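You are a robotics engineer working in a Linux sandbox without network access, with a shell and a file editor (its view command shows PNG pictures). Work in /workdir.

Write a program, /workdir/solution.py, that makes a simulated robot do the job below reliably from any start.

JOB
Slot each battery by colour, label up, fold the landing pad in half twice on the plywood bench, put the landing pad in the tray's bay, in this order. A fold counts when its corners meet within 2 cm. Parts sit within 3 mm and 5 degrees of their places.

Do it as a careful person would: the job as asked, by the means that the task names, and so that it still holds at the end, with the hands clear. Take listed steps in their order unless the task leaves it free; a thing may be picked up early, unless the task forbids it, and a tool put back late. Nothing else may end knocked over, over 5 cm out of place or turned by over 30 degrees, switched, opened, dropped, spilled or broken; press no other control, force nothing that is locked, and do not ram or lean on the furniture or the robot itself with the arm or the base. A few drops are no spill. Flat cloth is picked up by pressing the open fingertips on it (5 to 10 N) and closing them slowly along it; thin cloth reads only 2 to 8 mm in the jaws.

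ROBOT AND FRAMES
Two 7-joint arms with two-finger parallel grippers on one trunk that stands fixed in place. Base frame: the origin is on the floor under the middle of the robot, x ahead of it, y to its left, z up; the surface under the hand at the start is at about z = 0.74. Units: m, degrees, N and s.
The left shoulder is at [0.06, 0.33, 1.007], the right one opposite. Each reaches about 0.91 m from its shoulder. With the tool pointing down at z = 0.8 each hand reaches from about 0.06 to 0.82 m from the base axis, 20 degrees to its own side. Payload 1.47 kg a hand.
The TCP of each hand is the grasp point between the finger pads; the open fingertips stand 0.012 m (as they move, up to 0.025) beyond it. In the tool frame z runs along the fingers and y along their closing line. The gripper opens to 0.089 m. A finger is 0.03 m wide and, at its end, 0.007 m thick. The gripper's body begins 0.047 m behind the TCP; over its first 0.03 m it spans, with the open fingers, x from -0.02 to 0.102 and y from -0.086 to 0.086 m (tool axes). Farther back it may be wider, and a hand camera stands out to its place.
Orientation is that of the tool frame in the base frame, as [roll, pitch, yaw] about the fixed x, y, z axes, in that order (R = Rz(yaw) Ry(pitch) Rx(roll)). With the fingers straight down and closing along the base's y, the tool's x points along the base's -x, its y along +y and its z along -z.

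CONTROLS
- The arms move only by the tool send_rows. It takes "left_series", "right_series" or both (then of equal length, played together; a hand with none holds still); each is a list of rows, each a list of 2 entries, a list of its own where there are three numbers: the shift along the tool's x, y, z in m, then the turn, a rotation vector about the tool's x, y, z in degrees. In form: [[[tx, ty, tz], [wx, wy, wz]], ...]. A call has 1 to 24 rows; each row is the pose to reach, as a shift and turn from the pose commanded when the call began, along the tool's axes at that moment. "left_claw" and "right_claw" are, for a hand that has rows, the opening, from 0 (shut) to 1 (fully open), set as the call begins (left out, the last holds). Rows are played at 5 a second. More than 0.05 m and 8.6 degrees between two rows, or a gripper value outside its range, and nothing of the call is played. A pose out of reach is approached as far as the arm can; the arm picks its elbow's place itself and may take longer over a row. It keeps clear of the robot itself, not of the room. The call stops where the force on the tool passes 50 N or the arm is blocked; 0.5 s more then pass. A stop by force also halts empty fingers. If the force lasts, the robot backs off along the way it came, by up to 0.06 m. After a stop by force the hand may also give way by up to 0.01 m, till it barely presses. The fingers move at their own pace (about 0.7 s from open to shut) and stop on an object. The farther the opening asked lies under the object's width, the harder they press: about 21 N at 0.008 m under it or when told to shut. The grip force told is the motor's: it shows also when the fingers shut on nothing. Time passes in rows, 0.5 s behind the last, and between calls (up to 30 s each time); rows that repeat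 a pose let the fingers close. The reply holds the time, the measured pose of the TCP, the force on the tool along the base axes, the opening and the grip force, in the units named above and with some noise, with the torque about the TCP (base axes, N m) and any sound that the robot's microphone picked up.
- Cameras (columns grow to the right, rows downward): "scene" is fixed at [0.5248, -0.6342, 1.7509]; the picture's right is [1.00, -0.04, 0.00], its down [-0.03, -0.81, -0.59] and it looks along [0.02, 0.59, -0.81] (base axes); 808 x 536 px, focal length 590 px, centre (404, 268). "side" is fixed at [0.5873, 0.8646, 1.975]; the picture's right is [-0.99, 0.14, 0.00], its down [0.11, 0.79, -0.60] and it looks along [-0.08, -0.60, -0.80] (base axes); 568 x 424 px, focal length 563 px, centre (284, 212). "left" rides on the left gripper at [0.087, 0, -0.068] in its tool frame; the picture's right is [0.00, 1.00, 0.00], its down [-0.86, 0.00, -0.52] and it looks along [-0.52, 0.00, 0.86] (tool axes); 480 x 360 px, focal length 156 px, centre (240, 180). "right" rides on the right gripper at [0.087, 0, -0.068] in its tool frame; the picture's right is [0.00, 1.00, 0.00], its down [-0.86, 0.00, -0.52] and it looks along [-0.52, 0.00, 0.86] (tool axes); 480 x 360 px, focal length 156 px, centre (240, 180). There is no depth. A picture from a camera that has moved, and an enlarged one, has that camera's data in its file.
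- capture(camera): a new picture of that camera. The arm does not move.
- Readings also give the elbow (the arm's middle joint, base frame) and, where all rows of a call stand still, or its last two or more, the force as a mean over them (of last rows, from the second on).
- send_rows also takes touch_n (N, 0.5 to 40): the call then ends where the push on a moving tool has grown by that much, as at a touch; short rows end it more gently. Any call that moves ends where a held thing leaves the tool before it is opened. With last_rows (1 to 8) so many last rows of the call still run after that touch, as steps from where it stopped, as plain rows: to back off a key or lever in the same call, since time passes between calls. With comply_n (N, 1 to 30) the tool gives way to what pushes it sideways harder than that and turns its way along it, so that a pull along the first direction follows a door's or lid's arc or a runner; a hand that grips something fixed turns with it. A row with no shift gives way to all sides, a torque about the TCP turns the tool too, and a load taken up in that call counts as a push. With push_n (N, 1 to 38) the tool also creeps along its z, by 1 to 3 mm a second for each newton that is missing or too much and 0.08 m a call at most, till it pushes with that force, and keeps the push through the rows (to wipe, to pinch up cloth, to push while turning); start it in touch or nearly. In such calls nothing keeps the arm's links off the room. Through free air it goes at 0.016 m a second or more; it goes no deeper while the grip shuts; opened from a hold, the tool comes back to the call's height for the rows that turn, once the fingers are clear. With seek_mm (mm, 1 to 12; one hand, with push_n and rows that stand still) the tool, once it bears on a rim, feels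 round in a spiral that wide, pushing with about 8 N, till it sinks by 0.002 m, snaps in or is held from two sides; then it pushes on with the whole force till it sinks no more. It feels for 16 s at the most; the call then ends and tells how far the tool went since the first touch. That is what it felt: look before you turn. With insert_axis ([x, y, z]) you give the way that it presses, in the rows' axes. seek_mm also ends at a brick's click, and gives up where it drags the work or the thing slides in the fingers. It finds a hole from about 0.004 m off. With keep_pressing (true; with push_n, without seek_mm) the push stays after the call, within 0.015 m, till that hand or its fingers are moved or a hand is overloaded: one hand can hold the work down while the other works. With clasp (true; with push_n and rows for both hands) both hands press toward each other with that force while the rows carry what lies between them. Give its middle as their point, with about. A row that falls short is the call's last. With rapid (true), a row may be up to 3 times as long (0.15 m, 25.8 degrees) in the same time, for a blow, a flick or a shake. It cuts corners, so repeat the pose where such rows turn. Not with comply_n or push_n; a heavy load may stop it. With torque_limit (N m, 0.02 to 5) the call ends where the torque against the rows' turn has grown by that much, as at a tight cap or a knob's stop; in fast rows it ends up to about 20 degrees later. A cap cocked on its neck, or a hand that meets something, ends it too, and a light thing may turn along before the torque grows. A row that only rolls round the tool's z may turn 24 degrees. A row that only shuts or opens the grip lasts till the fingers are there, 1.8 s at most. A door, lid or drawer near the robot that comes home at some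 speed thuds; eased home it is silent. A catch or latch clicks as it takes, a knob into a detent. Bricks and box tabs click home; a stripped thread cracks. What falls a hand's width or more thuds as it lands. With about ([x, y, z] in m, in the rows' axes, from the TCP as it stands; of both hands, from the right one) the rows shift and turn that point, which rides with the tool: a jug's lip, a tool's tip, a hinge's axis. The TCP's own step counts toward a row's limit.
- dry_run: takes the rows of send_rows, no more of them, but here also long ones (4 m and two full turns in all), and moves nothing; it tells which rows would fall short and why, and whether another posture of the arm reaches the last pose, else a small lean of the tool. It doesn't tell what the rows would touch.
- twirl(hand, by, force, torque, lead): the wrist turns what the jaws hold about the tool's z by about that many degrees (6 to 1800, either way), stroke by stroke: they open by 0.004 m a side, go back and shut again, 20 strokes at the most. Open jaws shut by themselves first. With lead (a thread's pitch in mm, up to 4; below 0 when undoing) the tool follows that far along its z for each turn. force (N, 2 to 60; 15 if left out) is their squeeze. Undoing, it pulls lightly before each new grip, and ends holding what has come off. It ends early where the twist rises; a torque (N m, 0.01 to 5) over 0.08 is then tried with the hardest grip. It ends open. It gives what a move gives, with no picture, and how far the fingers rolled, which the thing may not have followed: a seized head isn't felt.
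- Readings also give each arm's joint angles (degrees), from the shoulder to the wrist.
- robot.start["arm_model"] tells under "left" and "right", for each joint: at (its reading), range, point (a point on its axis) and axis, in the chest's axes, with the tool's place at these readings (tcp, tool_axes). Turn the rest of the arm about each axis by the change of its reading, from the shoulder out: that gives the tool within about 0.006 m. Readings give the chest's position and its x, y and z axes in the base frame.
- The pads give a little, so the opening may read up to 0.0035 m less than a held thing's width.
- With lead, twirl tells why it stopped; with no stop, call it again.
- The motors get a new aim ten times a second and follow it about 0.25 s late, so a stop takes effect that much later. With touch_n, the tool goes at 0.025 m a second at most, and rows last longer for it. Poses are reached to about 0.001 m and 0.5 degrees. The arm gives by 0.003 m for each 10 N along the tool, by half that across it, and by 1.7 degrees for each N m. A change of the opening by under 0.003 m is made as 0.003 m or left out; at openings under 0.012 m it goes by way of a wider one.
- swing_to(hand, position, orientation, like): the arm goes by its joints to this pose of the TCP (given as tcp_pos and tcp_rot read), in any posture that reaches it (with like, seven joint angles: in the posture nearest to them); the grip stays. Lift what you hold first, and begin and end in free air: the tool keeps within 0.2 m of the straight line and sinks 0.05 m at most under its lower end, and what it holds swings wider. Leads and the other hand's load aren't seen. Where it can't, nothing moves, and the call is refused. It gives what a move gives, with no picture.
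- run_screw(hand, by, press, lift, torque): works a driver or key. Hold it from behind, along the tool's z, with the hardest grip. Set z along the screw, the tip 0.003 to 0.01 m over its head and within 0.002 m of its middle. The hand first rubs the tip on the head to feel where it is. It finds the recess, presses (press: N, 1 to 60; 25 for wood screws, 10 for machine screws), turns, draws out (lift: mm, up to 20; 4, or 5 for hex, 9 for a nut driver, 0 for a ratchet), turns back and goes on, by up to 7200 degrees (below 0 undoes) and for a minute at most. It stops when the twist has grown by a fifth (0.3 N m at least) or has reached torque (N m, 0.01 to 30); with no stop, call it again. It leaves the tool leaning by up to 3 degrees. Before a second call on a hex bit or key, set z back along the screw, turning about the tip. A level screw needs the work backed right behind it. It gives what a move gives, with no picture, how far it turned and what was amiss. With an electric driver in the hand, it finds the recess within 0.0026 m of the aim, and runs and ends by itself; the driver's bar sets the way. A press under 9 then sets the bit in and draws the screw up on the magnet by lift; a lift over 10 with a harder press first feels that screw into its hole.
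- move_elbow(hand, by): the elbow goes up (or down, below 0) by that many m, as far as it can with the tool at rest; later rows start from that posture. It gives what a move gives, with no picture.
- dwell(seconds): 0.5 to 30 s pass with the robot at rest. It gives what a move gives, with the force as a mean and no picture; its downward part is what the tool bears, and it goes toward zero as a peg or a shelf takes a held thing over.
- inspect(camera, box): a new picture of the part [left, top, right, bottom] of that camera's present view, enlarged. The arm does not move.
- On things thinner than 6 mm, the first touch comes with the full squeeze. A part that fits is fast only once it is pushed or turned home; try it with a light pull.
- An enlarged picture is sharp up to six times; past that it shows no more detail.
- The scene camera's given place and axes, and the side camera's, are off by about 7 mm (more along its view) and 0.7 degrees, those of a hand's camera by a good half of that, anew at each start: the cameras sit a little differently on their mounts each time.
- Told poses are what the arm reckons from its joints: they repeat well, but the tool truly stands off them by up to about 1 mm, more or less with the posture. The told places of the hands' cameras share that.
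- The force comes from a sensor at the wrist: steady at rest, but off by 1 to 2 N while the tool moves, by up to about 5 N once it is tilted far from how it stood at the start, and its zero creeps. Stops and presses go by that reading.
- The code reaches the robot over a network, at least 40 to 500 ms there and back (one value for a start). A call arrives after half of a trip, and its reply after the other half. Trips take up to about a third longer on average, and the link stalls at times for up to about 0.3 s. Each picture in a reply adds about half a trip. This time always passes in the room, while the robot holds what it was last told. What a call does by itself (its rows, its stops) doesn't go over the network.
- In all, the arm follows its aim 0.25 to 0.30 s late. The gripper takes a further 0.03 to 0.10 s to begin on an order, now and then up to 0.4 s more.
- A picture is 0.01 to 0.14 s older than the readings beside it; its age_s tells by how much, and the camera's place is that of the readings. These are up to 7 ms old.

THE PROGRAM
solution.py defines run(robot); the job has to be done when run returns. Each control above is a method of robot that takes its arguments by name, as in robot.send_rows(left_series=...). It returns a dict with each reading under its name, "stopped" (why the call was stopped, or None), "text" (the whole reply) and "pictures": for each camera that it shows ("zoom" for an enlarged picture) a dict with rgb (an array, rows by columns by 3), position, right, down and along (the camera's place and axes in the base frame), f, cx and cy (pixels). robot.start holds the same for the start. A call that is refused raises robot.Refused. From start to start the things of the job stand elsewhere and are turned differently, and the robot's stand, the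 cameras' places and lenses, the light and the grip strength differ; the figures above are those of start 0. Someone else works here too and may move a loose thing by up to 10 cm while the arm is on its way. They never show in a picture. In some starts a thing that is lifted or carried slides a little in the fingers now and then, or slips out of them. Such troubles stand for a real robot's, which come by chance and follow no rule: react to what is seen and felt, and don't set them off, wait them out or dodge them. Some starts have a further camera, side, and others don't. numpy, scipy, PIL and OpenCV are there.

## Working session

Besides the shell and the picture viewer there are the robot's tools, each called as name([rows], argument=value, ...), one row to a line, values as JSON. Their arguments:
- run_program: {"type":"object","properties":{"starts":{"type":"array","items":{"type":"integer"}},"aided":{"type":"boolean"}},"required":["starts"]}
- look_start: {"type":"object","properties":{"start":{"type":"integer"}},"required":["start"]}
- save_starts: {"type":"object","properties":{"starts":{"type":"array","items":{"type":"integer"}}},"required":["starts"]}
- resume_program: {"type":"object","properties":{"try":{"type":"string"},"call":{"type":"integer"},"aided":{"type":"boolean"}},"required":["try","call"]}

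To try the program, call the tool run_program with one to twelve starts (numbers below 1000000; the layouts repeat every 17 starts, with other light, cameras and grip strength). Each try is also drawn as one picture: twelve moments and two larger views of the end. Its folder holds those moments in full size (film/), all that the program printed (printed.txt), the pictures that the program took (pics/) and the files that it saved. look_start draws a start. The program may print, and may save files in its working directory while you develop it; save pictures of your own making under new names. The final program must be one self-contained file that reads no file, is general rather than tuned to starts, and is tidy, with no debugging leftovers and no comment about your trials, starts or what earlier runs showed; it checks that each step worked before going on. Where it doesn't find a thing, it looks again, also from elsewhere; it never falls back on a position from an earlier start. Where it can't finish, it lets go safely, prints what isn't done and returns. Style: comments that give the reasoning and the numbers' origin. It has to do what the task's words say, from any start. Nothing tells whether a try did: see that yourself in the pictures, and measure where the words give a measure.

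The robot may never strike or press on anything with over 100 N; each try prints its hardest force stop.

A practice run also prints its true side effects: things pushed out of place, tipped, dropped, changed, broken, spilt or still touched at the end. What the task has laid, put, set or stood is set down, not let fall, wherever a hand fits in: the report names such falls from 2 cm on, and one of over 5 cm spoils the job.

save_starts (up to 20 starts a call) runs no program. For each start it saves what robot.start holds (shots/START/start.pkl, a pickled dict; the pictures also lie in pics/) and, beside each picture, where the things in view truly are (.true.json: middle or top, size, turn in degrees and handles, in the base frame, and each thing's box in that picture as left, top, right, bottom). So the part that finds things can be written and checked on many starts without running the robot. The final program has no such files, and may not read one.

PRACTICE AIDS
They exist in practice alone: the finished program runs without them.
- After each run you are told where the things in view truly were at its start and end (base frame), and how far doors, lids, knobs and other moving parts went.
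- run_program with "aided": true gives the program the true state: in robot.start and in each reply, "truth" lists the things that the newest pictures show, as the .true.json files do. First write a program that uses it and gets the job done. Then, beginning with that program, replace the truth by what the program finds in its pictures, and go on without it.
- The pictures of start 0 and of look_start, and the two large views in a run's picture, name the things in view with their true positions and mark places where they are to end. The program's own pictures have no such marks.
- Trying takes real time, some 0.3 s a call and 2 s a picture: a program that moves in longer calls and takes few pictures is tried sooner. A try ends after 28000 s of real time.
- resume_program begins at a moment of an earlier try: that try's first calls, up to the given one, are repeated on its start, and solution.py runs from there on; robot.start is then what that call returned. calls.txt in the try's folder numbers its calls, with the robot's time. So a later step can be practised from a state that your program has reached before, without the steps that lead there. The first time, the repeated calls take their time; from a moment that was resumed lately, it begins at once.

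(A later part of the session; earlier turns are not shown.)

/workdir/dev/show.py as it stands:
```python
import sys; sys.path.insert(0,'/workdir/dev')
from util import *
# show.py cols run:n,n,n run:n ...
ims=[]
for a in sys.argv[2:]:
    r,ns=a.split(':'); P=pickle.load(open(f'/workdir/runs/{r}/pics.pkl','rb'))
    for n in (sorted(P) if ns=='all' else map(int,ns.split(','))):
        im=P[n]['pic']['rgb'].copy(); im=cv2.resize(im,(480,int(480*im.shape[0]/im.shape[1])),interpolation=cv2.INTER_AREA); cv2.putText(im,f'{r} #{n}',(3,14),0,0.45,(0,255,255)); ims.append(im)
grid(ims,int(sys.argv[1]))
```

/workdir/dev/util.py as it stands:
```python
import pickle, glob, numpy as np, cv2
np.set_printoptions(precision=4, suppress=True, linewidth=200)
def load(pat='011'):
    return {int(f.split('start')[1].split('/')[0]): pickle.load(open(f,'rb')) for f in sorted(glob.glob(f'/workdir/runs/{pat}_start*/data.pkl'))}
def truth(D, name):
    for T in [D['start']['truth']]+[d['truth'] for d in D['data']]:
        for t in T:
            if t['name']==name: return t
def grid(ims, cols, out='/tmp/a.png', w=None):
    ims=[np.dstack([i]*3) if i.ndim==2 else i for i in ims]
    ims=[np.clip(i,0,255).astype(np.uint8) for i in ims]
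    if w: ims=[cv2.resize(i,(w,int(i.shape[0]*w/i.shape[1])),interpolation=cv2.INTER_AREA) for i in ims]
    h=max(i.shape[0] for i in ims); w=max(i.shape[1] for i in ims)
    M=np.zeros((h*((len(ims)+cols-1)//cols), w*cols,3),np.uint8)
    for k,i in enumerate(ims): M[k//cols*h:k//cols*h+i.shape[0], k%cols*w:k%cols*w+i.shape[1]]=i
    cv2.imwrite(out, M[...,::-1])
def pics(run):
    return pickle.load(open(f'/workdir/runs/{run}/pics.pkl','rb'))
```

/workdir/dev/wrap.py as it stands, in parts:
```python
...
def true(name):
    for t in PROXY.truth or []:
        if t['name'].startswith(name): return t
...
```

```bash
cd /workdir && for s in 1 2 4 6 9 11 12 13; do echo "== $s"; grep -E '>> |STOP' runs/014_start$s/log.txt | cut -c1-150 | grep -vE 'look_closely \[|choose_grip|take True|is_slotted' ; done
```

```text
== 1
  >> calibrate [ 0.5056 -0.4492  0.77   -0.0399  0.    ]
  >> find_tray Tray[ 0.5056 -0.4492  0.77   -0.0399  0.    ]
  >> survey {0: [  0.6191  -0.1909   0.773  256.       0.    ], 1: [  0.5351  -0.1212   0.773  304.       0.    ], 2: [  0.5266  -0.2191   0.773  272.
  >> calibrate [  0.5354  -0.1223   0.773  302.0628   0.    ]
  >> carry_and_insert False
#43 67.5  [set_down] {'touch_n': 3} r: [0.4302, -0.4853, 0.7862] [180.0, 0.4, 90.0] F[-0.1, -0.1, -1.7] w0.034/27.5 STOP row 10 (right hand): the forc
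  >> refind_tray Tray[ 0.5058 -0.4493  0.77   -0.0699  0.    ]
#62 86.0  [carry_and_insert] {'touch_n': 3} r: [0.5377, -0.4875, 0.8108] [179.9, -0.2, 89.8] F[-0.1, 0.0, -1.5] w0.034/27.1 STOP row 4 (right hand): t
#67 90.0  [carry_and_insert] {'touch_n': 3} r: [0.5363, -0.4876, 0.8112] [-179.8, 0.1, 90.3] F[-0.2, 1.2, -1.9] w0.034/28.2 STOP row 4 (right hand): t
#72 94.8  [carry_and_insert] {'touch_n': 3} r: [0.5372, -0.4877, 0.7982] [-180.0, -0.2, 89.8] F[0.2, -0.1, -0.1] w0.034/27.9 STOP row 8 (right hand): 
  >> carry_and_insert True
#91 118.5  [carry_and_insert] {'touch_n': 3} r: [0.5367, -0.4131, 0.7976] [179.9, 0.0, 89.8] F[0.3, 0.2, -0.3] w0.034/27.0 STOP row 8 (right hand): th
  >> carry_and_insert True
#103 132.8  [carry_and_insert] {} r: [0.5309, -0.1854, 0.8262] [179.9, -0.1, 83.0] F[0.1, 0.0, 0.0] w0.0/21.0 STOP row 6 (right hand): the held thing 
  >> carry_and_insert False
  >> refind_tray Tray[ 0.5051 -0.4495  0.77   -0.0403  0.    ]
  >> look_closely None
  >> survey {0: [  0.5904  -0.1929   0.773  256.       0.    ]}
  >> refind_tray Tray[ 0.5053 -0.4492  0.77   -0.011   0.    ]
#130 169.1  [carry_and_insert] {'touch_n': 3} r: [0.5376, -0.3384, 0.7978] [180.0, 0.0, 89.8] F[0.0, -0.4, 0.2] w0.034/27.8 STOP row 8 (right hand): t
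  >> carry_and_insert True
#142 189.2  [carry_and_insert] {} r: [0.4295, -0.4587, 0.8266] [-180.0, -0.2, 90.1] F[0.1, -0.4, 0.1] w0.0/20.9 STOP row 23 (right hand): the held thi
  >> carry_and_insert False
  >> refind_tray Tray[ 0.5055 -0.4495  0.77    0.0002  0.    ]
  >> look_closely None
  >> survey {3: [  0.4294  -0.3978   0.773  272.       0.    ]}
  >> refind_tray Tray[ 0.5052 -0.4496  0.77   -0.0141  0.    ]
#169 219.3  [carry_and_insert] {'touch_n': 3} r: [0.537, -0.5609, 0.7977] [179.9, 0.0, 90.1] F[0.6, -0.6, -0.1] w0.034/27.4 STOP row 8 (right hand): t
  >> carry_and_insert True
== 2
  >> calibrate [ 0.5058 -0.3511  0.77    0.0842  0.    ]
  >> find_tray Tray[ 0.5058 -0.3511  0.77    0.0842  0.    ]
  >> survey {0: [  0.6263  -0.1148   0.773  288.       0.    ], 1: [  0.5423   0.0069   0.773  272.       0.    ], 2: [  0.5511  -0.1034   0.773  288.
  >> calibrate [  0.5424   0.0083   0.773  268.7094   0.    ]
  >> carry_and_insert False
#43 66.7  [set_down] {'touch_n': 3} r: [0.4308, -0.3138, 0.7826] [179.9, -0.1, 90.1] F[0.1, -0.4, 0.8] w0.034/28.0 STOP row 11 (right hand): the force
  >> refind_tray Tray[ 0.5057 -0.3508  0.77    0.1806  0.    ]
  >> carry_and_insert False
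#62 86.2  [set_down] {'touch_n': 3} r: [0.43, -0.314, 0.7821] [-179.9, 0.0, 90.1] F[-0.1, 0.0, 1.3] w0.034/27.8 STOP row 13 (right hand): the force on
  >> refind_tray Tray[ 0.5063 -0.3512  0.77    0.1514  0.    ]
#81 104.5  [carry_and_insert] {'touch_n': 3} r: [0.5378, -0.3142, 0.7985] [179.9, 0.2, 90.0] F[0.3, 0.0, 0.4] w0.034/28.0 STOP row 8 (right hand): the
  >> carry_and_insert True
#100 125.8  [carry_and_insert] {'touch_n': 3} r: [0.5381, -0.3872, 0.7986] [-180.0, -0.2, 90.2] F[-0.4, 0.0, 0.7] w0.034/28.2 STOP row 8 (right hand):
  >> carry_and_insert True
#120 152.4  [carry_and_insert] {'touch_n': 3} r: [0.5376, -0.4631, 0.7974] [-179.9, 0.1, 90.3] F[0.3, 0.1, 0.0] w0.034/28.1 STOP row 8 (right hand): t
  >> carry_and_insert True
#139 174.6  [carry_and_insert] {'touch_n': 3} r: [0.5378, -0.2399, 0.7982] [179.9, 0.0, 90.2] F[0.9, -0.2, 0.3] w0.034/28.2 STOP row 8 (right hand): t
  >> carry_and_insert True
== 4
  >> calibrate [ 0.5057 -0.449   0.77    0.2275  0.    ]
  >> find_tray Tray[ 0.5057 -0.449   0.77    0.2275  0.    ]
  >> survey {0: [  0.6448  -0.2289   0.773  248.       0.    ], 1: [  0.5661  -0.1248   0.773  248.       0.    ], 2: [  0.5693  -0.221    0.773  240.
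  >> calibrate [  0.5663  -0.1253   0.773  247.4267   0.    ]
  >> carry_and_insert False
#43 78.9  [set_down] {'touch_n': 3} r: [0.4314, -0.4123, 0.7827] [-180.0, 0.1, 90.0] F[0.0, -0.4, -0.2] w0.0339/28.3 STOP row 11 (right hand): the for
  >> refind_tray Tray[ 0.506  -0.4491  0.77    0.3047  0.    ]
#62 100.5  [carry_and_insert] {'touch_n': 3} r: [0.5382, -0.4117, 0.8115] [-180.0, 0.1, 90.5] F[-0.2, -0.2, -1.4] w0.0339/27.7 STOP row 4 (right hand)
#67 106.4  [carry_and_insert] {'touch_n': 3} r: [0.5365, -0.4118, 0.7982] [179.8, -0.3, 90.0] F[0.3, -0.3, -0.1] w0.0339/27.8 STOP row 8 (right hand):
  >> carry_and_insert True
#86 131.6  [carry_and_insert] {'touch_n': 3} r: [0.5381, -0.4867, 0.8119] [-179.8, 0.2, 90.5] F[-0.1, -0.2, -1.4] w0.0339/27.9 STOP row 4 (right hand)
#91 137.2  [carry_and_insert] {'touch_n': 3} r: [0.5381, -0.4861, 0.7983] [179.9, -0.2, 90.5] F[0.2, -0.1, -0.4] w0.0339/28.4 STOP row 8 (right hand):
  >> carry_and_insert True
#110 162.4  [carry_and_insert] {'touch_n': 3} r: [0.5383, -0.3387, 0.7982] [179.9, 0.2, 90.2] F[-0.1, -0.4, -0.1] w0.0339/27.7 STOP row 8 (right hand)
  >> carry_and_insert True
#130 191.9  [carry_and_insert] {'touch_n': 3} r: [0.5374, -0.5595, 0.7991] [-180.0, -0.1, 90.5] F[0.0, -0.1, -0.3] w0.0339/28.2 STOP row 8 (right hand
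  >> carry_and_insert True
== 6
  >> calibrate [ 0.5047 -0.4502  0.77    0.1071  0.    ]
  >> find_tray Tray[ 0.5047 -0.4502  0.77    0.1071  0.    ]
  >> survey {0: [  0.6342  -0.2075   0.773  264.       0.    ], 1: [  0.567   -0.0662   0.773  248.       0.    ], 2: [  0.5635  -0.2091   0.773  288.
  >> calibrate [  0.5681  -0.0661   0.773  247.4274   0.    ]
#53 86.2  [carry_and_insert] {'touch_n': 3} r: [0.5368, -0.4874, 0.7978] [179.9, 0.1, 89.9] F[0.2, -0.2, 0.0] w0.0339/27.4 STOP row 8 (right hand): th
  >> carry_and_insert True
#72 107.8  [carry_and_insert] {'touch_n': 3} r: [0.5368, -0.4145, 0.7987] [179.9, -0.1, 90.1] F[0.4, 0.0, 0.0] w0.0339/28.2 STOP row 8 (right hand): t
  >> carry_and_insert True
#91 127.8  [carry_and_insert] {'touch_n': 3} r: [0.537, -0.3392, 0.798] [179.8, 0.0, 90.1] F[0.3, 0.2, -0.1] w0.0339/28.0 STOP row 8 (right hand): the
  >> carry_and_insert True
#111 153.6  [carry_and_insert] {'touch_n': 3} r: [0.537, -0.5608, 0.797] [-180.0, -0.2, 90.1] F[0.3, 0.6, -0.3] w0.0339/27.9 STOP row 8 (right hand): 
  >> carry_and_insert True
== 9
  >> calibrate [ 0.5056 -0.4024  0.77   -0.2396  0.    ]
  >> find_tray Tray[ 0.5056 -0.4024  0.77   -0.2396  0.    ]
  >> survey {0: [  0.6254  -0.1724   0.773  264.       0.    ], 1: [  0.5755  -0.0682   0.773  288.       0.    ], 2: [  0.532   -0.1593   0.773  280.
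  >> calibrate [  0.5759  -0.0656   0.773  291.2088   0.    ]
#47 74.7  [carry_and_insert] {'touch_n': 3} r: [0.5368, -0.4392, 0.7984] [179.8, 0.0, 89.5] F[0.4, -0.6, 0.2] w0.034/24.5 STOP row 8 (right hand): the
  >> carry_and_insert True
#66 96.6  [carry_and_insert] {'touch_n': 3} r: [0.5367, -0.3661, 0.812] [179.8, -0.1, 89.6] F[0.4, -0.1, -1.2] w0.034/24.8 STOP row 3 (right hand): th
#71 100.5  [carry_and_insert] {'touch_n': 3} r: [0.5366, -0.366, 0.8117] [-179.9, 0.3, 90.1] F[-0.3, 0.9, 0.1] w0.034/25.1 STOP row 4 (right hand): th
#76 104.3  [carry_and_insert] {'touch_n': 3} r: [0.5359, -0.3663, 0.8116] [179.9, -0.2, 89.6] F[0.1, 0.8, -1.4] w0.034/25.2 STOP row 4 (right hand): t
  >> carry_and_insert False
#79 110.2  [set_down] {'touch_n': 3} r: [0.4304, -0.3657, 0.7823] [-179.8, 0.1, 90.0] F[0.5, -0.7, 0.4] w0.034/24.9 STOP row 13 (right hand): the forc
  >> refind_tray Tray[ 0.5053 -0.4028  0.77   -0.2707  0.    ]
#98 129.4  [carry_and_insert] {'touch_n': 3} r: [0.5368, -0.3663, 0.7977] [179.8, -0.2, 89.5] F[0.3, -0.1, 0.4] w0.034/24.6 STOP row 8 (right hand): t
  >> carry_and_insert True
#117 152.6  [carry_and_insert] {'touch_n': 3} r: [0.5374, -0.292, 0.7986] [-180.0, 0.2, 89.7] F[0.1, 0.3, -0.1] w0.034/25.1 STOP row 8 (right hand): t
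  >> carry_and_insert True
#129 168.2  [carry_and_insert] {} r: [0.5257, -0.0258, 0.8251] [179.7, 0.1, 94.2] F[0.4, -0.4, -0.3] w0.0/18.2 STOP row 6 (right hand): the held thing
  >> carry_and_insert False
  >> refind_tray Tray[ 0.5055 -0.403   0.77   -0.1082  0.    ]
#141 184.0  [carry_and_insert] {} r: [0.5168, -0.0393, 0.8256] [180.0, 0.1, 92.9] F[0.2, -0.5, 0.3] w0.0/20.6 STOP row 4 (right hand): the held thing 
  >> carry_and_insert False
  >> refind_tray Tray[ 0.5057 -0.4033  0.77   -0.1851  0.    ]
  >> look_closely None
  >> survey {3: [  0.5719  -0.0444   0.773  272.       0.    ]}
  >> refind_tray Tray[ 0.5057 -0.4035  0.77   -0.1718  0.    ]
#168 222.9  [carry_and_insert] {'touch_n': 3} r: [0.5367, -0.5145, 0.8127] [180.0, 0.1, 89.8] F[0.1, 0.3, -0.9] w0.034/24.6 STOP row 4 (right hand): t
#173 227.7  [carry_and_insert] {'touch_n': 3} r: [0.5361, -0.5148, 0.7997] [180.0, 0.0, 89.9] F[0.9, 0.7, 0.0] w0.034/24.5 STOP row 8 (right hand): th
  >> carry_and_insert True
== 11
  >> calibrate [ 0.5072 -0.4496  0.77    0.0374  0.    ]
  >> find_tray Tray[ 0.5072 -0.4496  0.77    0.0374  0.    ]
  >> survey {0: [  0.6261  -0.2214   0.773  264.       0.    ], 1: [  0.532   -0.0891   0.773  272.       0.    ], 2: [  0.5526  -0.1787   0.773  280.
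  >> calibrate [  0.5319  -0.0897   0.773  272.0138   0.    ]
  >> carry_and_insert False
#43 77.6  [set_down] {'touch_n': 3} r: [0.4321, -0.4129, 0.7828] [-179.8, 0.2, 89.8] F[0.1, -0.2, 0.6] w0.034/28.4 STOP row 11 (right hand): the force
  >> refind_tray Tray[ 0.5073 -0.4498  0.77    0.0535  0.    ]
#62 99.1  [carry_and_insert] {'touch_n': 3} r: [0.5379, -0.4129, 0.7978] [179.9, -0.2, 90.4] F[-0.1, 0.0, -0.1] w0.034/28.1 STOP row 8 (right hand): t
  >> carry_and_insert True
#81 125.2  [carry_and_insert] {'touch_n': 3} r: [0.5377, -0.4859, 0.7974] [179.9, 0.1, 89.9] F[0.1, 0.2, -0.3] w0.034/27.9 STOP row 8 (right hand): th
  >> carry_and_insert True
#93 143.1  [carry_and_insert] {} r: [0.5553, -0.0712, 0.8243] [-179.9, -0.2, 87.8] F[-0.2, -0.1, -0.4] w0.0/21.0 STOP row 4 (right hand): the held thi
  >> carry_and_insert False
  >> refind_tray Tray[ 0.507  -0.4495  0.77   -0.0052  0.    ]
  >> look_closely None
  >> survey {3: [  0.6157  -0.0801   0.773  272.       0.    ]}
  >> refind_tray Tray[ 0.507  -0.4498  0.77   -0.0056  0.    ]
#121 190.3  [carry_and_insert] {'touch_n': 3} r: [0.538, -0.5603, 0.7984] [-179.8, -0.1, 90.0] F[0.4, 0.3, 0.0] w0.034/27.7 STOP row 8 (right hand): t
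  >> carry_and_insert True
#140 214.8  [carry_and_insert] {'touch_n': 3} r: [0.5376, -0.3389, 0.7978] [179.9, -0.1, 89.8] F[0.1, 0.3, -0.4] w0.034/27.8 STOP row 8 (right hand): 
  >> carry_and_insert True
== 12
  >> calibrate [ 0.5552 -0.2504  0.77    0.0083  0.    ]
  >> find_tray Tray[ 0.5552 -0.2504  0.77    0.0083  0.    ]
  >> survey {0: [  0.7118  -0.0445   0.773  272.       0.    ], 1: [  0.5741   0.1305   0.773  288.       0.    ], 2: [  0.6032  -0.0458   0.773  288.
  >> calibrate [  0.5732   0.1297   0.773  288.3326   0.    ]
#44 83.6  [set_down<bring_nearer] {'touch_n': 3} l: [0.4608, -0.0953, 0.7864] [-179.9, -0.2, -71.3] F[0.2, -0.3, 0.2] w0.0339/27.6 STOP row 13 (left h
  >> bring_nearer [  0.4623  -0.0998   0.773  288.6703   0.    ]
  >> refind_tray Tray[ 0.5552 -0.2505  0.77   -0.0458  0.    ]
#57 104.5  [carry_and_insert] {} r: [0.4805, -0.1924, 0.8242] [179.8, -0.3, 90.0] F[-0.3, -0.4, -0.1] w0.0/21.0 STOP row 9 (right hand): the held thin
  >> carry_and_insert False
  >> refind_tray Tray[ 0.5553 -0.2501  0.77   -0.0725  0.    ]
  >> look_closely None
  >> survey {1: [  0.4806  -0.1293   0.773  272.       0.    ]}
  >> refind_tray Tray[ 0.555  -0.2503  0.77   -0.1183  0.    ]
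  >> carry_and_insert False
#84 138.8  [set_down] {'touch_n': 3} r: [0.4813, -0.2128, 0.7841] [-180.0, 0.0, 89.9] F[-0.3, -0.4, 0.2] w0.0339/27.6 STOP row 13 (right hand): the fo
  >> refind_tray Tray[ 0.5549 -0.2503  0.77   -0.1143  0.    ]
#103 158.9  [carry_and_insert] {'touch_n': 3} r: [0.5873, -0.2133, 0.798] [180.0, 0.0, 89.9] F[0.2, -0.4, -0.2] w0.0339/28.2 STOP row 8 (right hand): 
  >> carry_and_insert True
  >> take False
  >> refind_tray Tray[ 0.5552 -0.2503  0.77    0.0069  0.    ]
  >> look_closely None
  >> survey {2: [  0.554    0.0061   0.773  280.       0.    ]}
  >> refind_tray Tray[ 0.5548 -0.2505  0.77   -0.1537  0.    ]
#134 203.6  [carry_and_insert] {} r: [0.4791, -0.1385, 0.8248] [180.0, 0.0, 90.1] F[-0.1, -0.1, -0.3] w0.0/22.5 STOP row 11 (right hand): the held thi
  >> carry_and_insert False
  >> refind_tray Tray[ 0.5552 -0.2505  0.77   -0.0057  0.    ]
  >> look_closely None
  >> survey {2: [  0.4793  -0.0778   0.773  272.       0.    ]}
  >> refind_tray Tray[ 0.5548 -0.2504  0.77   -0.0885  0.    ]
#161 239.3  [carry_and_insert] {'touch_n': 3} r: [0.5881, -0.2868, 0.7986] [-180.0, 0.0, 90.0] F[-0.7, -0.4, 0.1] w0.0339/28.0 STOP row 8 (right hand)
  >> carry_and_insert True
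#175 266.7  [set_down<bring_nearer] {'touch_n': 3} l: [0.4615, -0.0951, 0.7821] [179.9, 0.1, -98.7] F[0.6, -0.4, 0.0] w0.0339/28.1 STOP row 13 (left h
  >> bring_nearer [  0.4608  -0.1006   0.773  261.5092   0.    ]
  >> refind_tray Tray[ 0.5551 -0.2502  0.77    0.0979  0.    ]
#188 287.8  [carry_and_insert] {} r: [0.4807, -0.3326, 0.8248] [-179.7, -0.3, 90.0] F[-0.6, 0.1, -0.4] w0.0/22.0 STOP row 13 (right hand): the held th
  >> carry_and_insert False
  >> refind_tray Tray[ 0.5552 -0.2506  0.77    0.0042  0.    ]
  >> look_closely None
  >> survey {3: [  0.4792  -0.2717   0.773  272.       0.    ]}
  >> refind_tray Tray[ 0.5551 -0.2501  0.77    0.0695  0.    ]
#208 314.0  [carry_and_insert] {} r: [0.4805, -0.2842, 0.8252] [179.9, -0.1, 90.1] F[0.1, -0.6, 0.1] w0.0/22.5 STOP row 4 (right hand): the held thing
  >> carry_and_insert False
  >> refind_tray Tray[ 0.5549 -0.2504  0.77   -0.1328  0.    ]
#227 334.8  [carry_and_insert] {'touch_n': 3} r: [0.5874, -0.3614, 0.7983] [179.8, 0.0, 89.9] F[0.1, -0.4, 0.0] w0.0339/27.3 STOP row 8 (right hand): 
  >> carry_and_insert True
#240 354.5  [set_down<bring_nearer] {'touch_n': 3} r: [0.4605, -0.1035, 0.7804] [-179.8, -20.0, 90.9] F[0.6, 0.0, 0.1] w0.0339/28.3 STOP row 13 (right
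  >> bring_nearer [  0.4602  -0.1005   0.773  270.6982   0.    ]
  >> refind_tray Tray[ 0.555  -0.2503  0.77    0.0766  0.    ]
#259 378.3  [carry_and_insert] {'touch_n': 3} r: [0.5872, -0.1396, 0.7982] [180.0, -0.1, 89.8] F[0.1, 0.0, 0.0] w0.0339/27.9 STOP row 8 (right hand): 
  >> carry_and_insert True
== 13
  >> calibrate [ 0.5053 -0.3011  0.77   -0.0106  0.    ]
  >> find_tray Tray[ 0.5053 -0.3011  0.77   -0.0106  0.    ]
  >> survey {0: [  0.67    -0.0939   0.773  264.       0.    ], 1: [  0.5222   0.0166   0.773  280.       0.    ], 2: [  0.5208  -0.0791   0.773  280.
  >> calibrate [  0.5219   0.019    0.773  281.0997   0.    ]
#49 87.7  [carry_and_insert] {'touch_n': 3} r: [0.5373, -0.3377, 0.7985] [179.9, 0.1, 90.1] F[-0.3, 0.1, -0.4] w0.034/27.5 STOP row 8 (right hand): th
  >> carry_and_insert True
#68 113.9  [carry_and_insert] {'touch_n': 3} r: [0.5376, -0.2645, 0.799] [179.9, -0.3, 89.9] F[0.5, -0.2, -0.1] w0.034/27.6 STOP row 8 (right hand): t
  >> carry_and_insert True
#82 143.8  [set_down<bring_nearer] {'touch_n': 3} l: [0.4135, -0.1465, 0.783] [179.9, -0.2, -68.2] F[-0.1, 0.3, -0.1] w0.034/27.8 STOP row 13 (left ha
  >> bring_nearer [  0.4156  -0.1515   0.773  291.4077   0.    ]
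  >> refind_tray Tray[ 0.5053 -0.3014  0.77   -0.0283  0.    ]
  >> carry_and_insert False
#102 177.9  [set_down] {'touch_n': 3} r: [0.4307, -0.4129, 0.7811] [-180.0, 0.2, 90.1] F[-0.2, -0.1, -0.4] w0.034/27.2 STOP row 13 (right hand): the f
  >> refind_tray Tray[ 0.5055 -0.3013  0.77   -0.0142  0.    ]
  >> take False
  >> refind_tray Tray[ 0.5054 -0.3012  0.77   -0.0203  0.    ]
  >> look_closely None
  >> survey {3: [  0.4361  -0.4991   0.773  272.       0.    ]}
  >> refind_tray Tray[ 0.5055 -0.3013  0.77   -0.0946  0.    ]
#140 229.8  [carry_and_insert] {'touch_n': 3} r: [0.5379, -0.4121, 0.7986] [180.0, -0.1, 89.9] F[-0.6, -0.1, 0.0] w0.034/27.9 STOP row 8 (right hand):
  >> carry_and_insert True
  >> carry_and_insert False
#159 256.7  [set_down] {'touch_n': 3} r: [0.4305, -0.1898, 0.7975] [179.9, 0.0, 89.7] F[0.1, 0.1, 0.1] w0.0/0.1 STOP row 10 (right hand): the held thi
  >> refind_tray Tray[ 0.5053 -0.3009  0.77   -0.0126  0.    ]
#178 280.0  [carry_and_insert] {'touch_n': 3} r: [0.5376, -0.1901, 0.7982] [180.0, -0.1, 90.1] F[0.1, 0.2, -0.2] w0.034/27.9 STOP row 8 (right hand): 
  >> carry_and_insert True
```

```bash
cd /workdir && cat dev/base.py dev/e3.py dev/e4.py dev/e5.py dev/e6.py; cat shots/14/*.true.json 2>/dev/null | head -0; ls shots/14 runs | head -80
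```

```text
import numpy as np, cv2, time, pickle
from scipy.spatial.transform import Rotation as Rot

def down(yaw=0.0, lean=0.0):
    """tool down; yaw 0: tool x = -base x. lean>0: fingers point away along heading"""
    return Rot.from_euler('z', yaw, degrees=True) * Rot.from_euler('y', -lean, degrees=True) * Rot.from_euler('xyz', [180, 0, 180], degrees=True)

class R:
    def __init__(s, robot):
        s.r = robot; s.last = robot.start
    def pose(s, h):
        return np.array(s.last[h+'_tcp_pos']), Rot.from_euler('xyz', s.last[h+'_tcp_rot'], degrees=True)
    def rows(s, h, p, r, n):
        p0, r0 = s.pose(h)
        d = r0.inv().apply(np.array(p)-p0); w = (r0.inv()*r).as_rotvec(degrees=True)
        return [[list(map(float,d*k/n)), list(map(float,w*k/n))] for k in range(1, n+1)]
    def move(s, h, p, r=None, claw=None, step=0.045, n=None, **kw):
        while True:
            p0, r0 = s.pose(h)
            rr = r0 if r is None else r
            nn = n or max(1, int(np.ceil(max(np.linalg.norm(np.array(p)-p0)/step, np.degrees((r0.inv()*rr).magnitude())/8))))
            rows = s.rows(h, p, rr, nn)
            a = {h+'_series': rows[:24]}
            if claw is not None: a[h+'_claw'] = claw
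            s.last = s.r.send_rows(**a, **kw)
            if nn <= 24 or s.last['stopped']: break
        return s.last
    def show(s, h, tag=''):
        l = s.last
        print(tag, 't', l['time_s'], h, l[h+'_tcp_pos'], l[h+'_tcp_rot'], 'F', l[h+'_ft_force'], 'w', l[h+'_grip_width'], l[h+'_finger_force'], 'stop', l['stopped'], list(l.get('pictures',{})))
def proj(pic, P):
    d = np.asarray(P, float) - pic['position']
    z = d @ pic['along']
    return np.stack([pic['cx'] + pic['f']*(d @ pic['right'])/z, pic['cy'] + pic['f']*(d @ pic['down'])/z], -1)
def thing(rep, name):
    for t in rep['truth'] if isinstance(rep['truth'], list) else rep['truth']['things']:
        if t['name'] == name: return t

def both(r, tl=None, tr=None, n=None, step=0.045, claw=None, **kw):
    """tl/tr: list of (p, rot) waypoints, one per row"""
    a = {}
    for h, t in (('left', tl), ('right', tr)):
        if t is None: continue
        p0, r0 = r.pose(h)
        a[h+'_series'] = [[list(map(float, r0.inv().apply(np.array(p)-p0))), list(map(float, (r0.inv()*q).as_rotvec(degrees=True)))] for p, q in t]
        if claw is not None: a[h+'_claw'] = claw
    r.last = r.r.send_rows(**a, **kw)
    return r.last
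def line(r, h, p, q, n):
    p0, r0 = r.pose(h); w = (r0.inv()*q).as_rotvec()
    return [(p0+(np.array(p)-p0)*k/n, r0*Rot.from_rotvec(w*k/n)) for k in range(1, n+1)]
def go2(r, pl, ql, pr, qr, step=0.045, **kw):
    n = 1
    for h, p, q in (('left', pl, ql), ('right', pr, qr)):
        p0, r0 = r.pose(h)
        n = max(n, int(np.ceil(max(np.linalg.norm(np.array(p)-p0)/step, np.degrees((r0.inv()*q).magnitude())/8))))
    n = min(n, 24)
    return both(r, line(r, 'left', pl, ql, n), line(r, 'right', pr, qr, n), **kw)
STILL = [[0,0,0],[0,0,0]]
def zoom(robot, cam, P, half):
    sc = robot.start['pictures'].get(cam) if 'pictures' in robot.start else None
    if sc is None:
        if cam not in CAMS: CAMS[cam] = robot.capture(camera=cam)['pictures'][cam]
        sc = CAMS[cam]
    H, W = sc['rgb'].shape[:2]
    u = proj(sc, P); hw = half*sc['f']/((np.array(P)-sc['position'])@sc['along'])
    hh = hw*H/W
    cx = np.clip(u[0], hw, W-hw); cy = np.clip(u[1], hh, H-hh)
    z = robot.inspect(camera=cam, box=[int(cx-hw), int(cy-hh), int(cx+hw), int(cy+hh)])
    return z
CAMS = {}
def padinfo(z, tag=''):
    t = thing(z, 'landing pad')
    if t is None: print(tag, 'no pad'); return
    print(tag, 'own', t.get('own_corners'), 'open', t.get('lies_open'), 'top', t.get('top_z'), {k:v for k,v in t.items() if k not in ('name','own_corners','lies_open','top_z','corners')})
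    return t

class Kin:
    def __init__(s, start, h):
        m = start['arm_model'][h]
        s.at = np.radians(m['at']); s.rng = np.radians(m['range'])
        s.pt = np.array(m['point']); s.ax = np.array(m['axis']); s.ax /= np.linalg.norm(s.ax,axis=1)[:,None]
        s.tcp = np.array(m['tcp']); s.T = np.array(m['tool_axes']).T
        s.c = np.array(start['chest position']); s.C = np.array(start['chest axes']).T
    def fk(s, q):
        Rm = s.C.copy(); t = s.c.copy(); P=[]; A=[]
        for i in range(7):
            P.append(Rm@s.pt[i]+t); A.append(Rm@s.ax[i])
            Ri = Rot.from_rotvec(s.ax[i]*(q[i]-s.at[i])).as_matrix()
            t = t + Rm@(s.pt[i]-Ri@s.pt[i]); Rm = Rm@Ri
        return Rm@s.tcp+t, Rm@s.T, np.array(P), np.array(A)
    def ik(s, p, rot, q0, fix=2):
        q = np.radians(q0).astype(float); Rt = rot.as_matrix()
        for it in range(200):
            x, Rm, P, A = s.fk(q)
            e = np.r_[p-x, 0.3*Rot.from_matrix(Rt@Rm.T).as_rotvec()]
            if np.linalg.norm(e) < 2e-4: break
            J = np.c_[np.cross(A, x-P), 0.3*A].T
            if fix is not None: J[:,fix] = 0
            dq = J.T@np.linalg.solve(J@J.T+1e-3*np.eye(6), e)
            q += dq*min(1, 0.3/np.abs(dq).max())
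            q[6] = (q[6]+np.pi)%(2*np.pi)-np.pi
            q[:6] = np.clip(q[:6], s.rng[:6,0], s.rng[:6,1])
        return np.degrees(q), np.linalg.norm(e)

UP = np.array([0,0,1.])
def swing(r, kin, h, p, q):
    jq, e = kin[h].ik(np.array(p), q, [30,10,0,110,0,70,0])
    r.last = r.r.swing_to(hand=h, position=[float(v) for v in p], orientation=[float(v) for v in q.as_euler('xyz', degrees=True)], like=[float(v) for v in jq])
    print('swing', h, jq.round(0), '->', r.last[h+'_joint angles'], r.last['time_s'], r.last['stopped'])
def joints(r): print('   q', r.last['left_joint angles'], r.last['right_joint angles'], r.last['stopped'])
def path2(r, pts, ql, qr, off, step=0.03, **kw):
    """pts: polyline of the midpoint; off: left - mid"""
    for p in pts:
        go2(r, p+off, ql, p-off, qr, step=step, **kw)

def track(r, pts, off, ql, qr, step=0.025, **kw):
    """both hands along a polyline of their midpoint"""
    pts = np.array([(r.pose('left')[0]+r.pose('right')[0])/2]+list(pts))
    s = np.r_[0, np.cumsum(np.linalg.norm(np.diff(pts,axis=0),axis=1))]
    n = int(np.ceil(s[-1]/step)); u = np.linspace(0, s[-1], n+1)[1:]
    P = np.stack([np.interp(u, s, pts[:,k]) for k in range(3)],1)
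    for i in range(0, n, 24):
        both(r, [(p+off,ql) for p in P[i:i+24]], [(p-off,qr) for p in P[i:i+24]], **kw)
def track1(r, h, pts, q, step=0.025, **kw):
    pts = np.array([r.pose(h)[0]]+list(pts))
    s = np.r_[0, np.cumsum(np.linalg.norm(np.diff(pts,axis=0),axis=1))]
    n = int(np.ceil(s[-1]/step)); u = np.linspace(0, s[-1], n+1)[1:]
    P = np.stack([np.interp(u, s, pts[:,k]) for k in range(3)],1)
    for i in range(0, n, 24):
        t = [(p,q) for p in P[i:i+24]]
        both(r, t if h=='left' else None, t if h=='right' else None, **kw)
def pinch(r, hands, c0=0.3, f=7):
    for c in (c0, c0, c0*2/3, c0/3, 0.0):
        a = {}
        for h in hands: a[h+'_series'] = [STILL]*2; a[h+'_claw'] = c
        r.last = r.r.send_rows(push_n=f, **a)
    for h in hands: r.show(h, 'pinch')
def own(r, tag=''):
    t = padinfo(r.last, tag)
    return np.array(t['own_corners'])

def pinch2(r, c, f=7, steps=4):
    for k in [0]+list(range(steps+1)):
        a = {}
        for h in c: a[h+'_series'] = [STILL]*2; a[h+'_claw'] = c[h]*(1-k/steps)
        r.last = r.r.send_rows(push_n=f, **a)
        print('   ', [(r.last[h+'_grip_width'], r.last[h+'_finger_force'], r.last[h+'_tcp_pos'][2], r.last[h+'_ft_force'][2]) for h in c])

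def shot(r, h, pts, tag):
    z = r.r.capture(camera=h); pic = z['pictures'][h]
    u = proj(pic, pts); lo = u.min(0); hi = u.max(0); c = (lo+hi)/2
    hw = max((hi-lo)[0]/2, (hi-lo)[1]/2*4/3, 40); hw = min(hw, 240); hh = hw*.75
    c = np.clip(c, [hw,hh], [480-hw,360-hh])
    zz = r.r.inspect(camera=h, box=[int(c[0]-hw), int(c[1]-hh), int(c[0]+hw), int(c[1]+hh)])
    DATA.append(dict(tag=tag, hand=h, wide=pic, zoom=zz['pictures']['zoom'], pose=(r.last[h+'_tcp_pos'], r.last[h+'_tcp_rot']), truth=z['truth'], rep={k:v for k,v in zz.items() if k not in ('pictures','truth')}, last={k:v for k,v in r.last.items() if k not in ('pictures','truth')}))
DATA = []
def campose(c, yaw, lean=0):
    q = down(yaw, lean)
    return np.array(c)-q.apply([0.087,0,-0.068]), q
def box(c, hx, hy):
    return np.array([[c[0]+a*hx, c[1]+b*hy, c[2]] for a in (-1,1) for b in (-1,1)])
def run(robot):
    r = R(robot)
    off = np.array([0, 0.149, 0]); ql = down(90); qr = down(-90)
    yc = 0.17
    track(r, [[0.36,yc,1.11]], off, ql, qr); robot.dwell(seconds=1)
    track(r, [[0.36,yc,1.085],[0.39,yc,1.05],[0.58,yc,0.86],[0.62,yc,0.83]], off, ql, qr); joints(r)
    z = robot.capture(camera='scene'); C = np.array(padinfo(z, 'laid')['own_corners'])
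    robot.capture(camera='side'); robot.capture(camera='left'); robot.capture(camera='right')
    m = (C[2]+C[3])/2; xe = m[0]+0.015; yc = m[1]
    track(r, [[0.56,yc,0.87],[0.48,yc,0.86],[xe+0.03,yc,0.82],[xe,yc,0.785]], off, ql, qr); joints(r)
    padinfo(robot.capture(camera='left'),'over'); robot.capture(camera='right')
    track(r, [[xe,yc,0.771]], off, ql, qr, step=0.005); r.show('left')
    r.last = robot.send_rows(left_series=[STILL]*3, right_series=[STILL]*3, left_claw=0.35, right_claw=0.35)
    padinfo(robot.capture(camera='left'),'open'); 
    track(r, [[xe,yc,0.87]], off, ql, qr, step=0.015)
    padinfo(robot.capture(camera='left'),'up'); robot.capture(camera='right')
    padinfo(zoom(robot,'side',[0.45,yc,0.74],0.25))
def run(robot):
    r = R(robot)
    C = np.array(padinfo(robot.start)['own_corners'])
    r.move('right', [0.40,-0.25,0.95], down(-90))
    ql = down(180)
    xm = 0.425; yl = 0.336; yr = 0.003
    r.move('left', [xm, yl-0.018, 0.86], down(179))
    r.move('left', [xm, yl-0.018, 0.78], ql, claw=0.33)
    r.move('left', [xm, yl-0.018, 0.772], ql)
    pinch(r, ['left'], 0.33)
    padinfo(robot.capture(camera='left'),'pinched')
    track1(r, 'left', [[xm, yl-0.025, 0.81]], ql, step=0.015); r.show('left')
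    padinfo(zoom(robot,'side',[0.45,0.17,0.76],0.3),'lifted')
    track1(r, 'left', [[xm, yl-0.07, 0.86],[xm, 0.17, 0.885]], ql)
    padinfo(zoom(robot,'side',[0.45,0.17,0.76],0.3),'mid')
    track1(r, 'left', [[xm, 0.08, 0.85],[xm, yr+0.018, 0.79]], ql)
    padinfo(zoom(robot,'side',[0.45,0.17,0.76],0.3),'over'); robot.capture(camera='left')
    track1(r, 'left', [[xm, yr+0.018, 0.774]], ql, step=0.005)
    r.last = robot.send_rows(left_series=[STILL]*3, left_claw=0.4)
    padinfo(robot.capture(camera='left'),'open')
    track1(r, 'left', [[xm, yr+0.018, 0.87],[xm, 0.1,0.9]], ql, step=0.02)
    padinfo(robot.capture(camera='left'),'up')
    padinfo(zoom(robot,'side',[0.45,0.1,0.76],0.2),'end')
def run(robot):
    r = R(robot)
    ql = down(135); qr = down(-135)
    s = np.sqrt(.5)
    gl = np.array([0.357,0.336,0])+0.014*np.array([s,-s,0]); gr = np.array([0.355,0.004,0])+0.024*np.array([s,s,0])
    c = {'left':0.75,'right':0.98}
    r.last = robot.send_rows(left_series=[STILL], right_series=[STILL], left_claw=c['left'], right_claw=c['right'])
    go2(r, gl+0.78*UP, ql, gr+0.78*UP, qr)
    go2(r, gl+0.764*UP, ql, gr+0.757*UP, qr, step=0.015)
    robot.capture(camera='left'); robot.capture(camera='right')
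    pinch2(r, c, steps=6)
    padinfo(robot.capture(camera='left'),'pinched'); robot.capture(camera='right')
    go2(r, gl+0.86*UP+[0.02,-0.02,0], ql, gr+0.86*UP+[0.02,0.02,0], qr, step=0.015); r.show('left'); r.show('right')
    padinfo(robot.capture(camera='left'),'lifted'); robot.capture(camera='right')
def run(robot):
    r = R(robot)
    ql = down(179)
    xm = 0.43; yl = 0.337; yr = 0.003
    w = 0.06; inner = yl+0.008-w
    go2(r, [xm, inner+w/2, 0.79], ql, [0.36,-0.3,0.9], down(-179), claw=w/0.089)
    r.move('left', [xm, inner+w/2, 0.764], ql, step=0.015)
    r.last = robot.send_rows(left_series=[STILL]*3, push_n=7); r.show('left')
    n = 6
    for k in range(1,n+1):
        d = ql.inv().apply([0,-w/2/n,0])
        r.last = robot.send_rows(left_series=[[list(map(float,d)),[0,0,0]]], left_claw=w/0.089*(1-k/n), push_n=7); r.show('left')
    padinfo(robot.capture(camera='left'),'pinched')
    track1(r, 'left', [[xm, inner-0.005, 0.81]], ql, step=0.015); r.show('left')
    padinfo(zoom(robot,'side',[0.45,0.17,0.76],0.3),'lifted')
    track1(r, 'left', [[xm, inner-0.05, 0.86],[xm, 0.16, 0.875]], ql)
    padinfo(zoom(robot,'side',[0.45,0.17,0.76],0.3),'mid'); robot.capture(camera='left')
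    track1(r, 'left', [[xm, 0.08, 0.845],[xm, yr+0.03, 0.79]], ql)
    padinfo(robot.capture(camera='left'),'over'); 
    track1(r, 'left', [[xm, yr+0.03, 0.774]], ql, step=0.008)
    r.last = robot.send_rows(left_series=[STILL]*2, left_claw=0.6)
    track1(r, 'left', [[xm, yr+0.03, 0.87],[xm, 0.1,0.9]], ql, step=0.03)
    padinfo(robot.capture(camera='left'),'up')
    padinfo(zoom(robot,'side',[0.45,0.1,0.76],0.2),'end')
runs:
002_start2
003_start14
004_start14
005_start14
006_start14
007_start14
008_start14
009_start14
010_start14
011_start1
011_start12
011_start16
011_start3
011_start5
011_start7
012_start0
012_start16
012_start3
013_start1
013_start10
013_start11
013_start13
013_start14
013_start15
013_start2
013_start4
013_start5
013_start6
013_start8
013_start9
014_start1
014_start11
014_start12
014_start13
014_start2
014_start4
014_start6
014_start9

shots/14:
pics
start.pkl
```

View /workdir/start0/pics/000_scene.png

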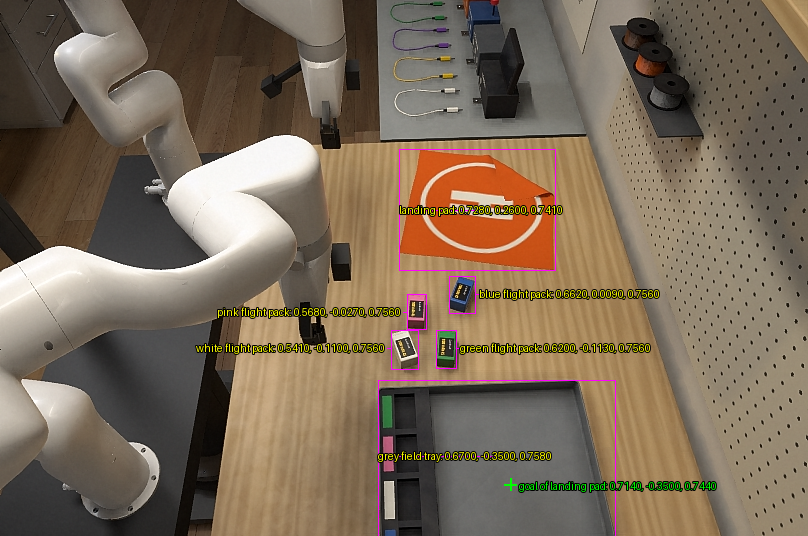

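```bash
cd /workdir && ls shots/14/pics; python -c "
import json
T=json.load(open('shots/14/pics/000_scene.true.json'))
print(json.dumps(T)[:3500])
"; python dev/show.py 1 014_start2:all >/dev/null 2>&1; cat runs/010_start14/printed.txt | cut -c1-420; ls runs/010_start14 runs/010_start14/pics
```

```text
000_left.json
000_left.png
000_left.true.json
000_right.json
000_right.png
000_right.true.json
000_scene.json
000_scene.png
000_scene.true.json
000_side.json
000_side.png
000_side.true.json
{"time_s": 0.0, "things": [{"name": "green flight pack", "centre": [0.667, -0.139, 0.756], "size": [0.062, 0.034, 0.033], "yaw": -65.0, "tilt": 0, "foot_top_z": [0.74, 0.773], "box": [296, 235, 323, 267]}, {"name": "pink flight pack", "centre": [0.577, -0.002, 0.756], "size": [0.062, 0.034, 0.033], "yaw": -84.0, "tilt": 0, "foot_top_z": [0.74, 0.773], "box": [342, 281, 363, 314]}, {"name": "white flight pack", "centre": [0.567, -0.124, 0.756], "size": [0.062, 0.034, 0.033], "yaw": -118.0, "tilt": 0, "foot_top_z": [0.74, 0.773], "box": [341, 236, 366, 268]}, {"name": "blue flight pack", "centre": [0.652, -0.018, 0.756], "size": [0.062, 0.034, 0.033], "yaw": -95.0, "tilt": 0, "foot_top_z": [0.74, 0.773], "box": [307, 278, 327, 310]}, {"name": "landing pad", "centre": [0.6, 0.225, 0.741], "corners": [[0.416, 0.091, 0.741], [0.743, 0.043, 0.741], [0.77, 0.255, 0.75], [0.468, 0.414, 0.741]], "top_z": 0.752, "own_corners": [[0.468, 0.414, 0.741], [0.416, 0.091, 0.741], [0.743, 0.043, 0.741], [0.661, 0.239, 0.741]], "lies_open": 0.88, "box": [255, 326, 432, 497]}, {"name": "plywood bench", "top": [0.625, -0.275, 0.74], "size": [1.41, 0.8], "yaw": -90.0}, {"name": "tray's bay", "top": [0.714, -0.4, 0.744], "size": [0.302, 0.264], "yaw": -90.0}, {"name": "grey field tray", "centre": [0.67, -0.4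, 0.758], "size": [0.31, 0.36, 0.036], "yaw": -90.0, "tilt": 0, "foot_top_z": [0.74, 0.776], "box": [230, 123, 379, 227]}]}
 t 54.1 left [0.4316, 0.3146, 0.7611] [179.4, 0.0, -0.7] F [-1.8, -1.0, 7.7] w 0.0611 2.3 stop None []
 t 55.6 left [0.4321, 0.3109, 0.7628] [179.9, -0.3, -0.7] F [-0.9, 1.3, 9.3] w 0.0517 2.7 stop None []
 t 57.0 left [0.4323, 0.3069, 0.7639] [-179.9, -0.3, -0.6] F [-1.0, 3.7, 10.6] w 0.0403 3.1 stop None []
 t 58.5 left [0.4328, 0.3019, 0.7646] [-179.9, -0.2, -0.5] F [0.2, 3.5, 8.2] w 0.0292 1.3 stop None []
 t 60.0 left [0.4327, 0.2959, 0.7649] [-179.8, -0.1, -0.9] F [-0.1, 2.3, 8.1] w 0.0204 2.0 stop None []
 t 61.5 left [0.4327, 0.29, 0.7657] [179.9, -0.1, -0.7] F [0.9, 0.1, 8.2] w 0.0101 0.0 stop None []
 t 63.0 left [0.4326, 0.2855, 0.7658] [179.9, 0.0, -0.6] F [-0.1, 2.4, 8.0] w 0.0032 7.0 stop None []
pinched own [[0.378, 0.334, 0.741], [0.36, 0.013, 0.743], [0.352, 0.007, 0.741], [0.385, 0.327, 0.741]] open 0.46 top 0.764 {'centre': [0.433, 0.166, 0.743]}
 t 64.6 left [0.4278, 0.2796, 0.806] [179.9, -0.1, -1.1] F [-0.1, 0.1, -0.2] w 0.0027 6.4 stop None []
lifted own [[0.378, 0.326, 0.777], [0.36, 0.013, 0.743], [0.352, 0.007, 0.741], [0.383, 0.32, 0.778]] open 0.44 top 0.804 {'centre': [0.432, 0.166, 0.75]}
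mid own [[0.39, 0.208, 0.844], [0.36, 0.013, 0.743], [0.352, 0.007, 0.741], [0.395, 0.202, 0.847]] open 0.3 top 0.877 {'centre': [0.432, 0.13, 0.773]}
over own [[0.377, 0.076, 0.76], [0.359, 0.01, 0.743], [0.352, 0.007, 0.741], [0.379, 0.069, 0.759]] open 0.24 top 0.794 {'centre': [0.432, 0.082, 0.749]}
up own [[0.349, -0.022, 0.753], [0.348, 0.008, 0.741], [0.352, 0.007, 0.741], [0.361, -0.007, 0.751]] open 0.26 top 0.77 {'centre': [0.432, 0.076, 0.744]}
end own [[0.349, -0.022, 0.753], [0.348, 0.008, 0.741], [0.352, 0.007, 0.741], [0.361, -0.007, 0.751]] open 0.26 top 0.77 {'centre': [0.432, 0.076, 0.744]}
runs/010_start14:
calls.txt
film
film.png
pics
printed.txt
solution.py

runs/010_start14/pics:
047_left.json
047_left.png
059_left.json
059_left.png
062_side.json
062_side.png
063_zoom.json
063_zoom.png
065_zoom.json
065_zoom.png
066_left.json
066_left.png
069_left.json
069_left.png
074_left.json
074_left.png
075_zoom.json
075_zoom.png
```

```bash
cd /workdir && python - <<'E'
import sys; sys.path.insert(0,'dev')
from util import *
ims=[cv2.imread(f'runs/010_start14/pics/{n}.png')[...,::-1] for n in ('047_left','059_left','063_zoom','065_zoom','074_left','075_zoom')]
grid(ims,3,w=480)
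E
cat runs/007_start14/printed.txt | cut -c1-300; cat runs/006_start14/printed.txt | cut -c1-300;  cat dev/e2.py
```

```text
 t 44.1 left [0.3719, 0.3183, 0.8703] [179.6, 0.0, -89.9] F [-0.2, -0.2, -0.4] w 0.0 21.7 stop None []
 t 44.1 right [0.3713, 0.0203, 0.8694] [179.8, 0.4, 90.1] F [0.1, 0.1, -0.2] w 0.0 22.4 stop None []
start own [[0.355, 0.335, 0.741], [0.36, 0.007, 0.743], [0.352, 0.002, 0.741], [0.36, 0.337, 0.741]] open 0.5 top 0.755 {'centre': [0.431, 0.167, 0.742]}
 own [[0.355, 0.335, 0.741], [0.36, 0.007, 0.743], [0.352, 0.002, 0.741], [0.36, 0.337, 0.741]] open 0.5 top 0.755 {'centre': [0.431, 0.167, 0.742]}
pinch t 61.6 left [0.4267, 0.3175, 0.7659] [179.6, -0.4, 0.1] F [-0.3, 0.0, 6.3] w 0.0021 13.7 stop None []
pinched own [[0.364, 0.348, 0.742], [0.357, 0.017, 0.744], [0.351, 0.01, 0.741], [0.378, 0.344, 0.741]] open 0.49 top 0.756 {'centre': [0.432, 0.176, 0.742]}
 t 63.2 left [0.4239, 0.311, 0.8061] [-179.6, 0.4, 0.1] F [0.0, 0.1, 0.0] w 0.0021 12.9 stop None []
lifted own [[0.361, 0.342, 0.783], [0.357, 0.017, 0.744], [0.351, 0.01, 0.741], [0.369, 0.346, 0.741]] open 0.49 top 0.796 {'centre': [0.431, 0.175, 0.747]}
mid own [[0.405, 0.213, 0.863], [0.357, 0.017, 0.744], [0.351, 0.01, 0.741], [0.342, 0.278, 0.741]] open 0.38 top 0.876 {'centre': [0.427, 0.149, 0.762]}
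over own [[0.372, 0.062, 0.768], [0.358, 0.016, 0.743], [0.351, 0.01, 0.741], [0.316, 0.179, 0.744]] open 0.3 top 0.779 {'centre': [0.422, 0.105, 0.747]}
open own [[0.362, -0.013, 0.774], [0.358, 0.016, 0.742], [0.351, 0.01, 0.741], [0.316, 0.179, 0.744]] open 0.3 top 0.775 {'centre': [0.422, 0.104, 0.746]}
up own [[0.363, -0.015, 0.769], [0.358, 0.016, 0.742], [0.351, 0.01, 0.741], [0.316, 0.179, 0.744]] open 0.31 top 0.774 {'centre': [0.422, 0.104, 0.746]}
end own [[0.363, -0.015, 0.769], [0.358, 0.016, 0.742], [0.351, 0.01, 0.741], [0.316, 0.179, 0.744]] open 0.31 top 0.774 {'centre': [0.422, 0.104, 0.746]}
def run(robot):
    r = R(robot); kin = {h: Kin(robot.start, h) for h in ('left','right')}
    pad = thing(robot.start, 'landing pad')
    C = np.array(pad['own_corners'])
    ey = C[0]-C[1]; ey[2]=0; ey/=np.linalg.norm(ey); ex = np.array([ey[1],-ey[0],0])
    yaw = np.degrees(np.arctan2(ex[1],ex[0]))
    ql = down(yaw+90); qr = down(yaw-90)
    gl = C[0]+0.015*ex-0.016*ey; gr = C[1]+0.015*ex+0.016*ey
    swing(r, kin, 'left', gl+0.15*UP, ql); swing(r, kin, 'right', gr+0.15*UP, qr)
    go2(r, gl+0.032*UP, ql, gr+0.032*UP, qr, claw=0.30); r.show('left'); r.show('right'); joints(r)
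    t=time.time()
    for c in (0.30,0.2,0.1,0.0):
        r.last = robot.send_rows(left_series=[STILL]*3, right_series=[STILL]*3, left_claw=c, right_claw=c, push_n=7)
        r.show('left',c); r.show('right',c)
    print('real', time.time()-t)
    go2(r, gl+0.06*UP, ql, gr+0.06*UP, qr, step=0.02); r.show('left'); r.show('right')
    padinfo(robot.capture(camera='left'))
    off = np.array([0, np.linalg.norm(gl-gr)/2, 0])
    ql = down(90); qr = down(-90)
    t=time.time()
    path2(r, [np.array([0.45,0.15,1.13])], ql, qr, off); r.show('left'); r.show('right'); joints(r)
    print('real', time.time()-t)
    padinfo(robot.capture(camera='scene'))
    robot.dwell(seconds=1.5)
    padinfo(robot.capture(camera='side'))
    padinfo(robot.capture(camera='left'))
    padinfo(robot.capture(camera='right'))
```

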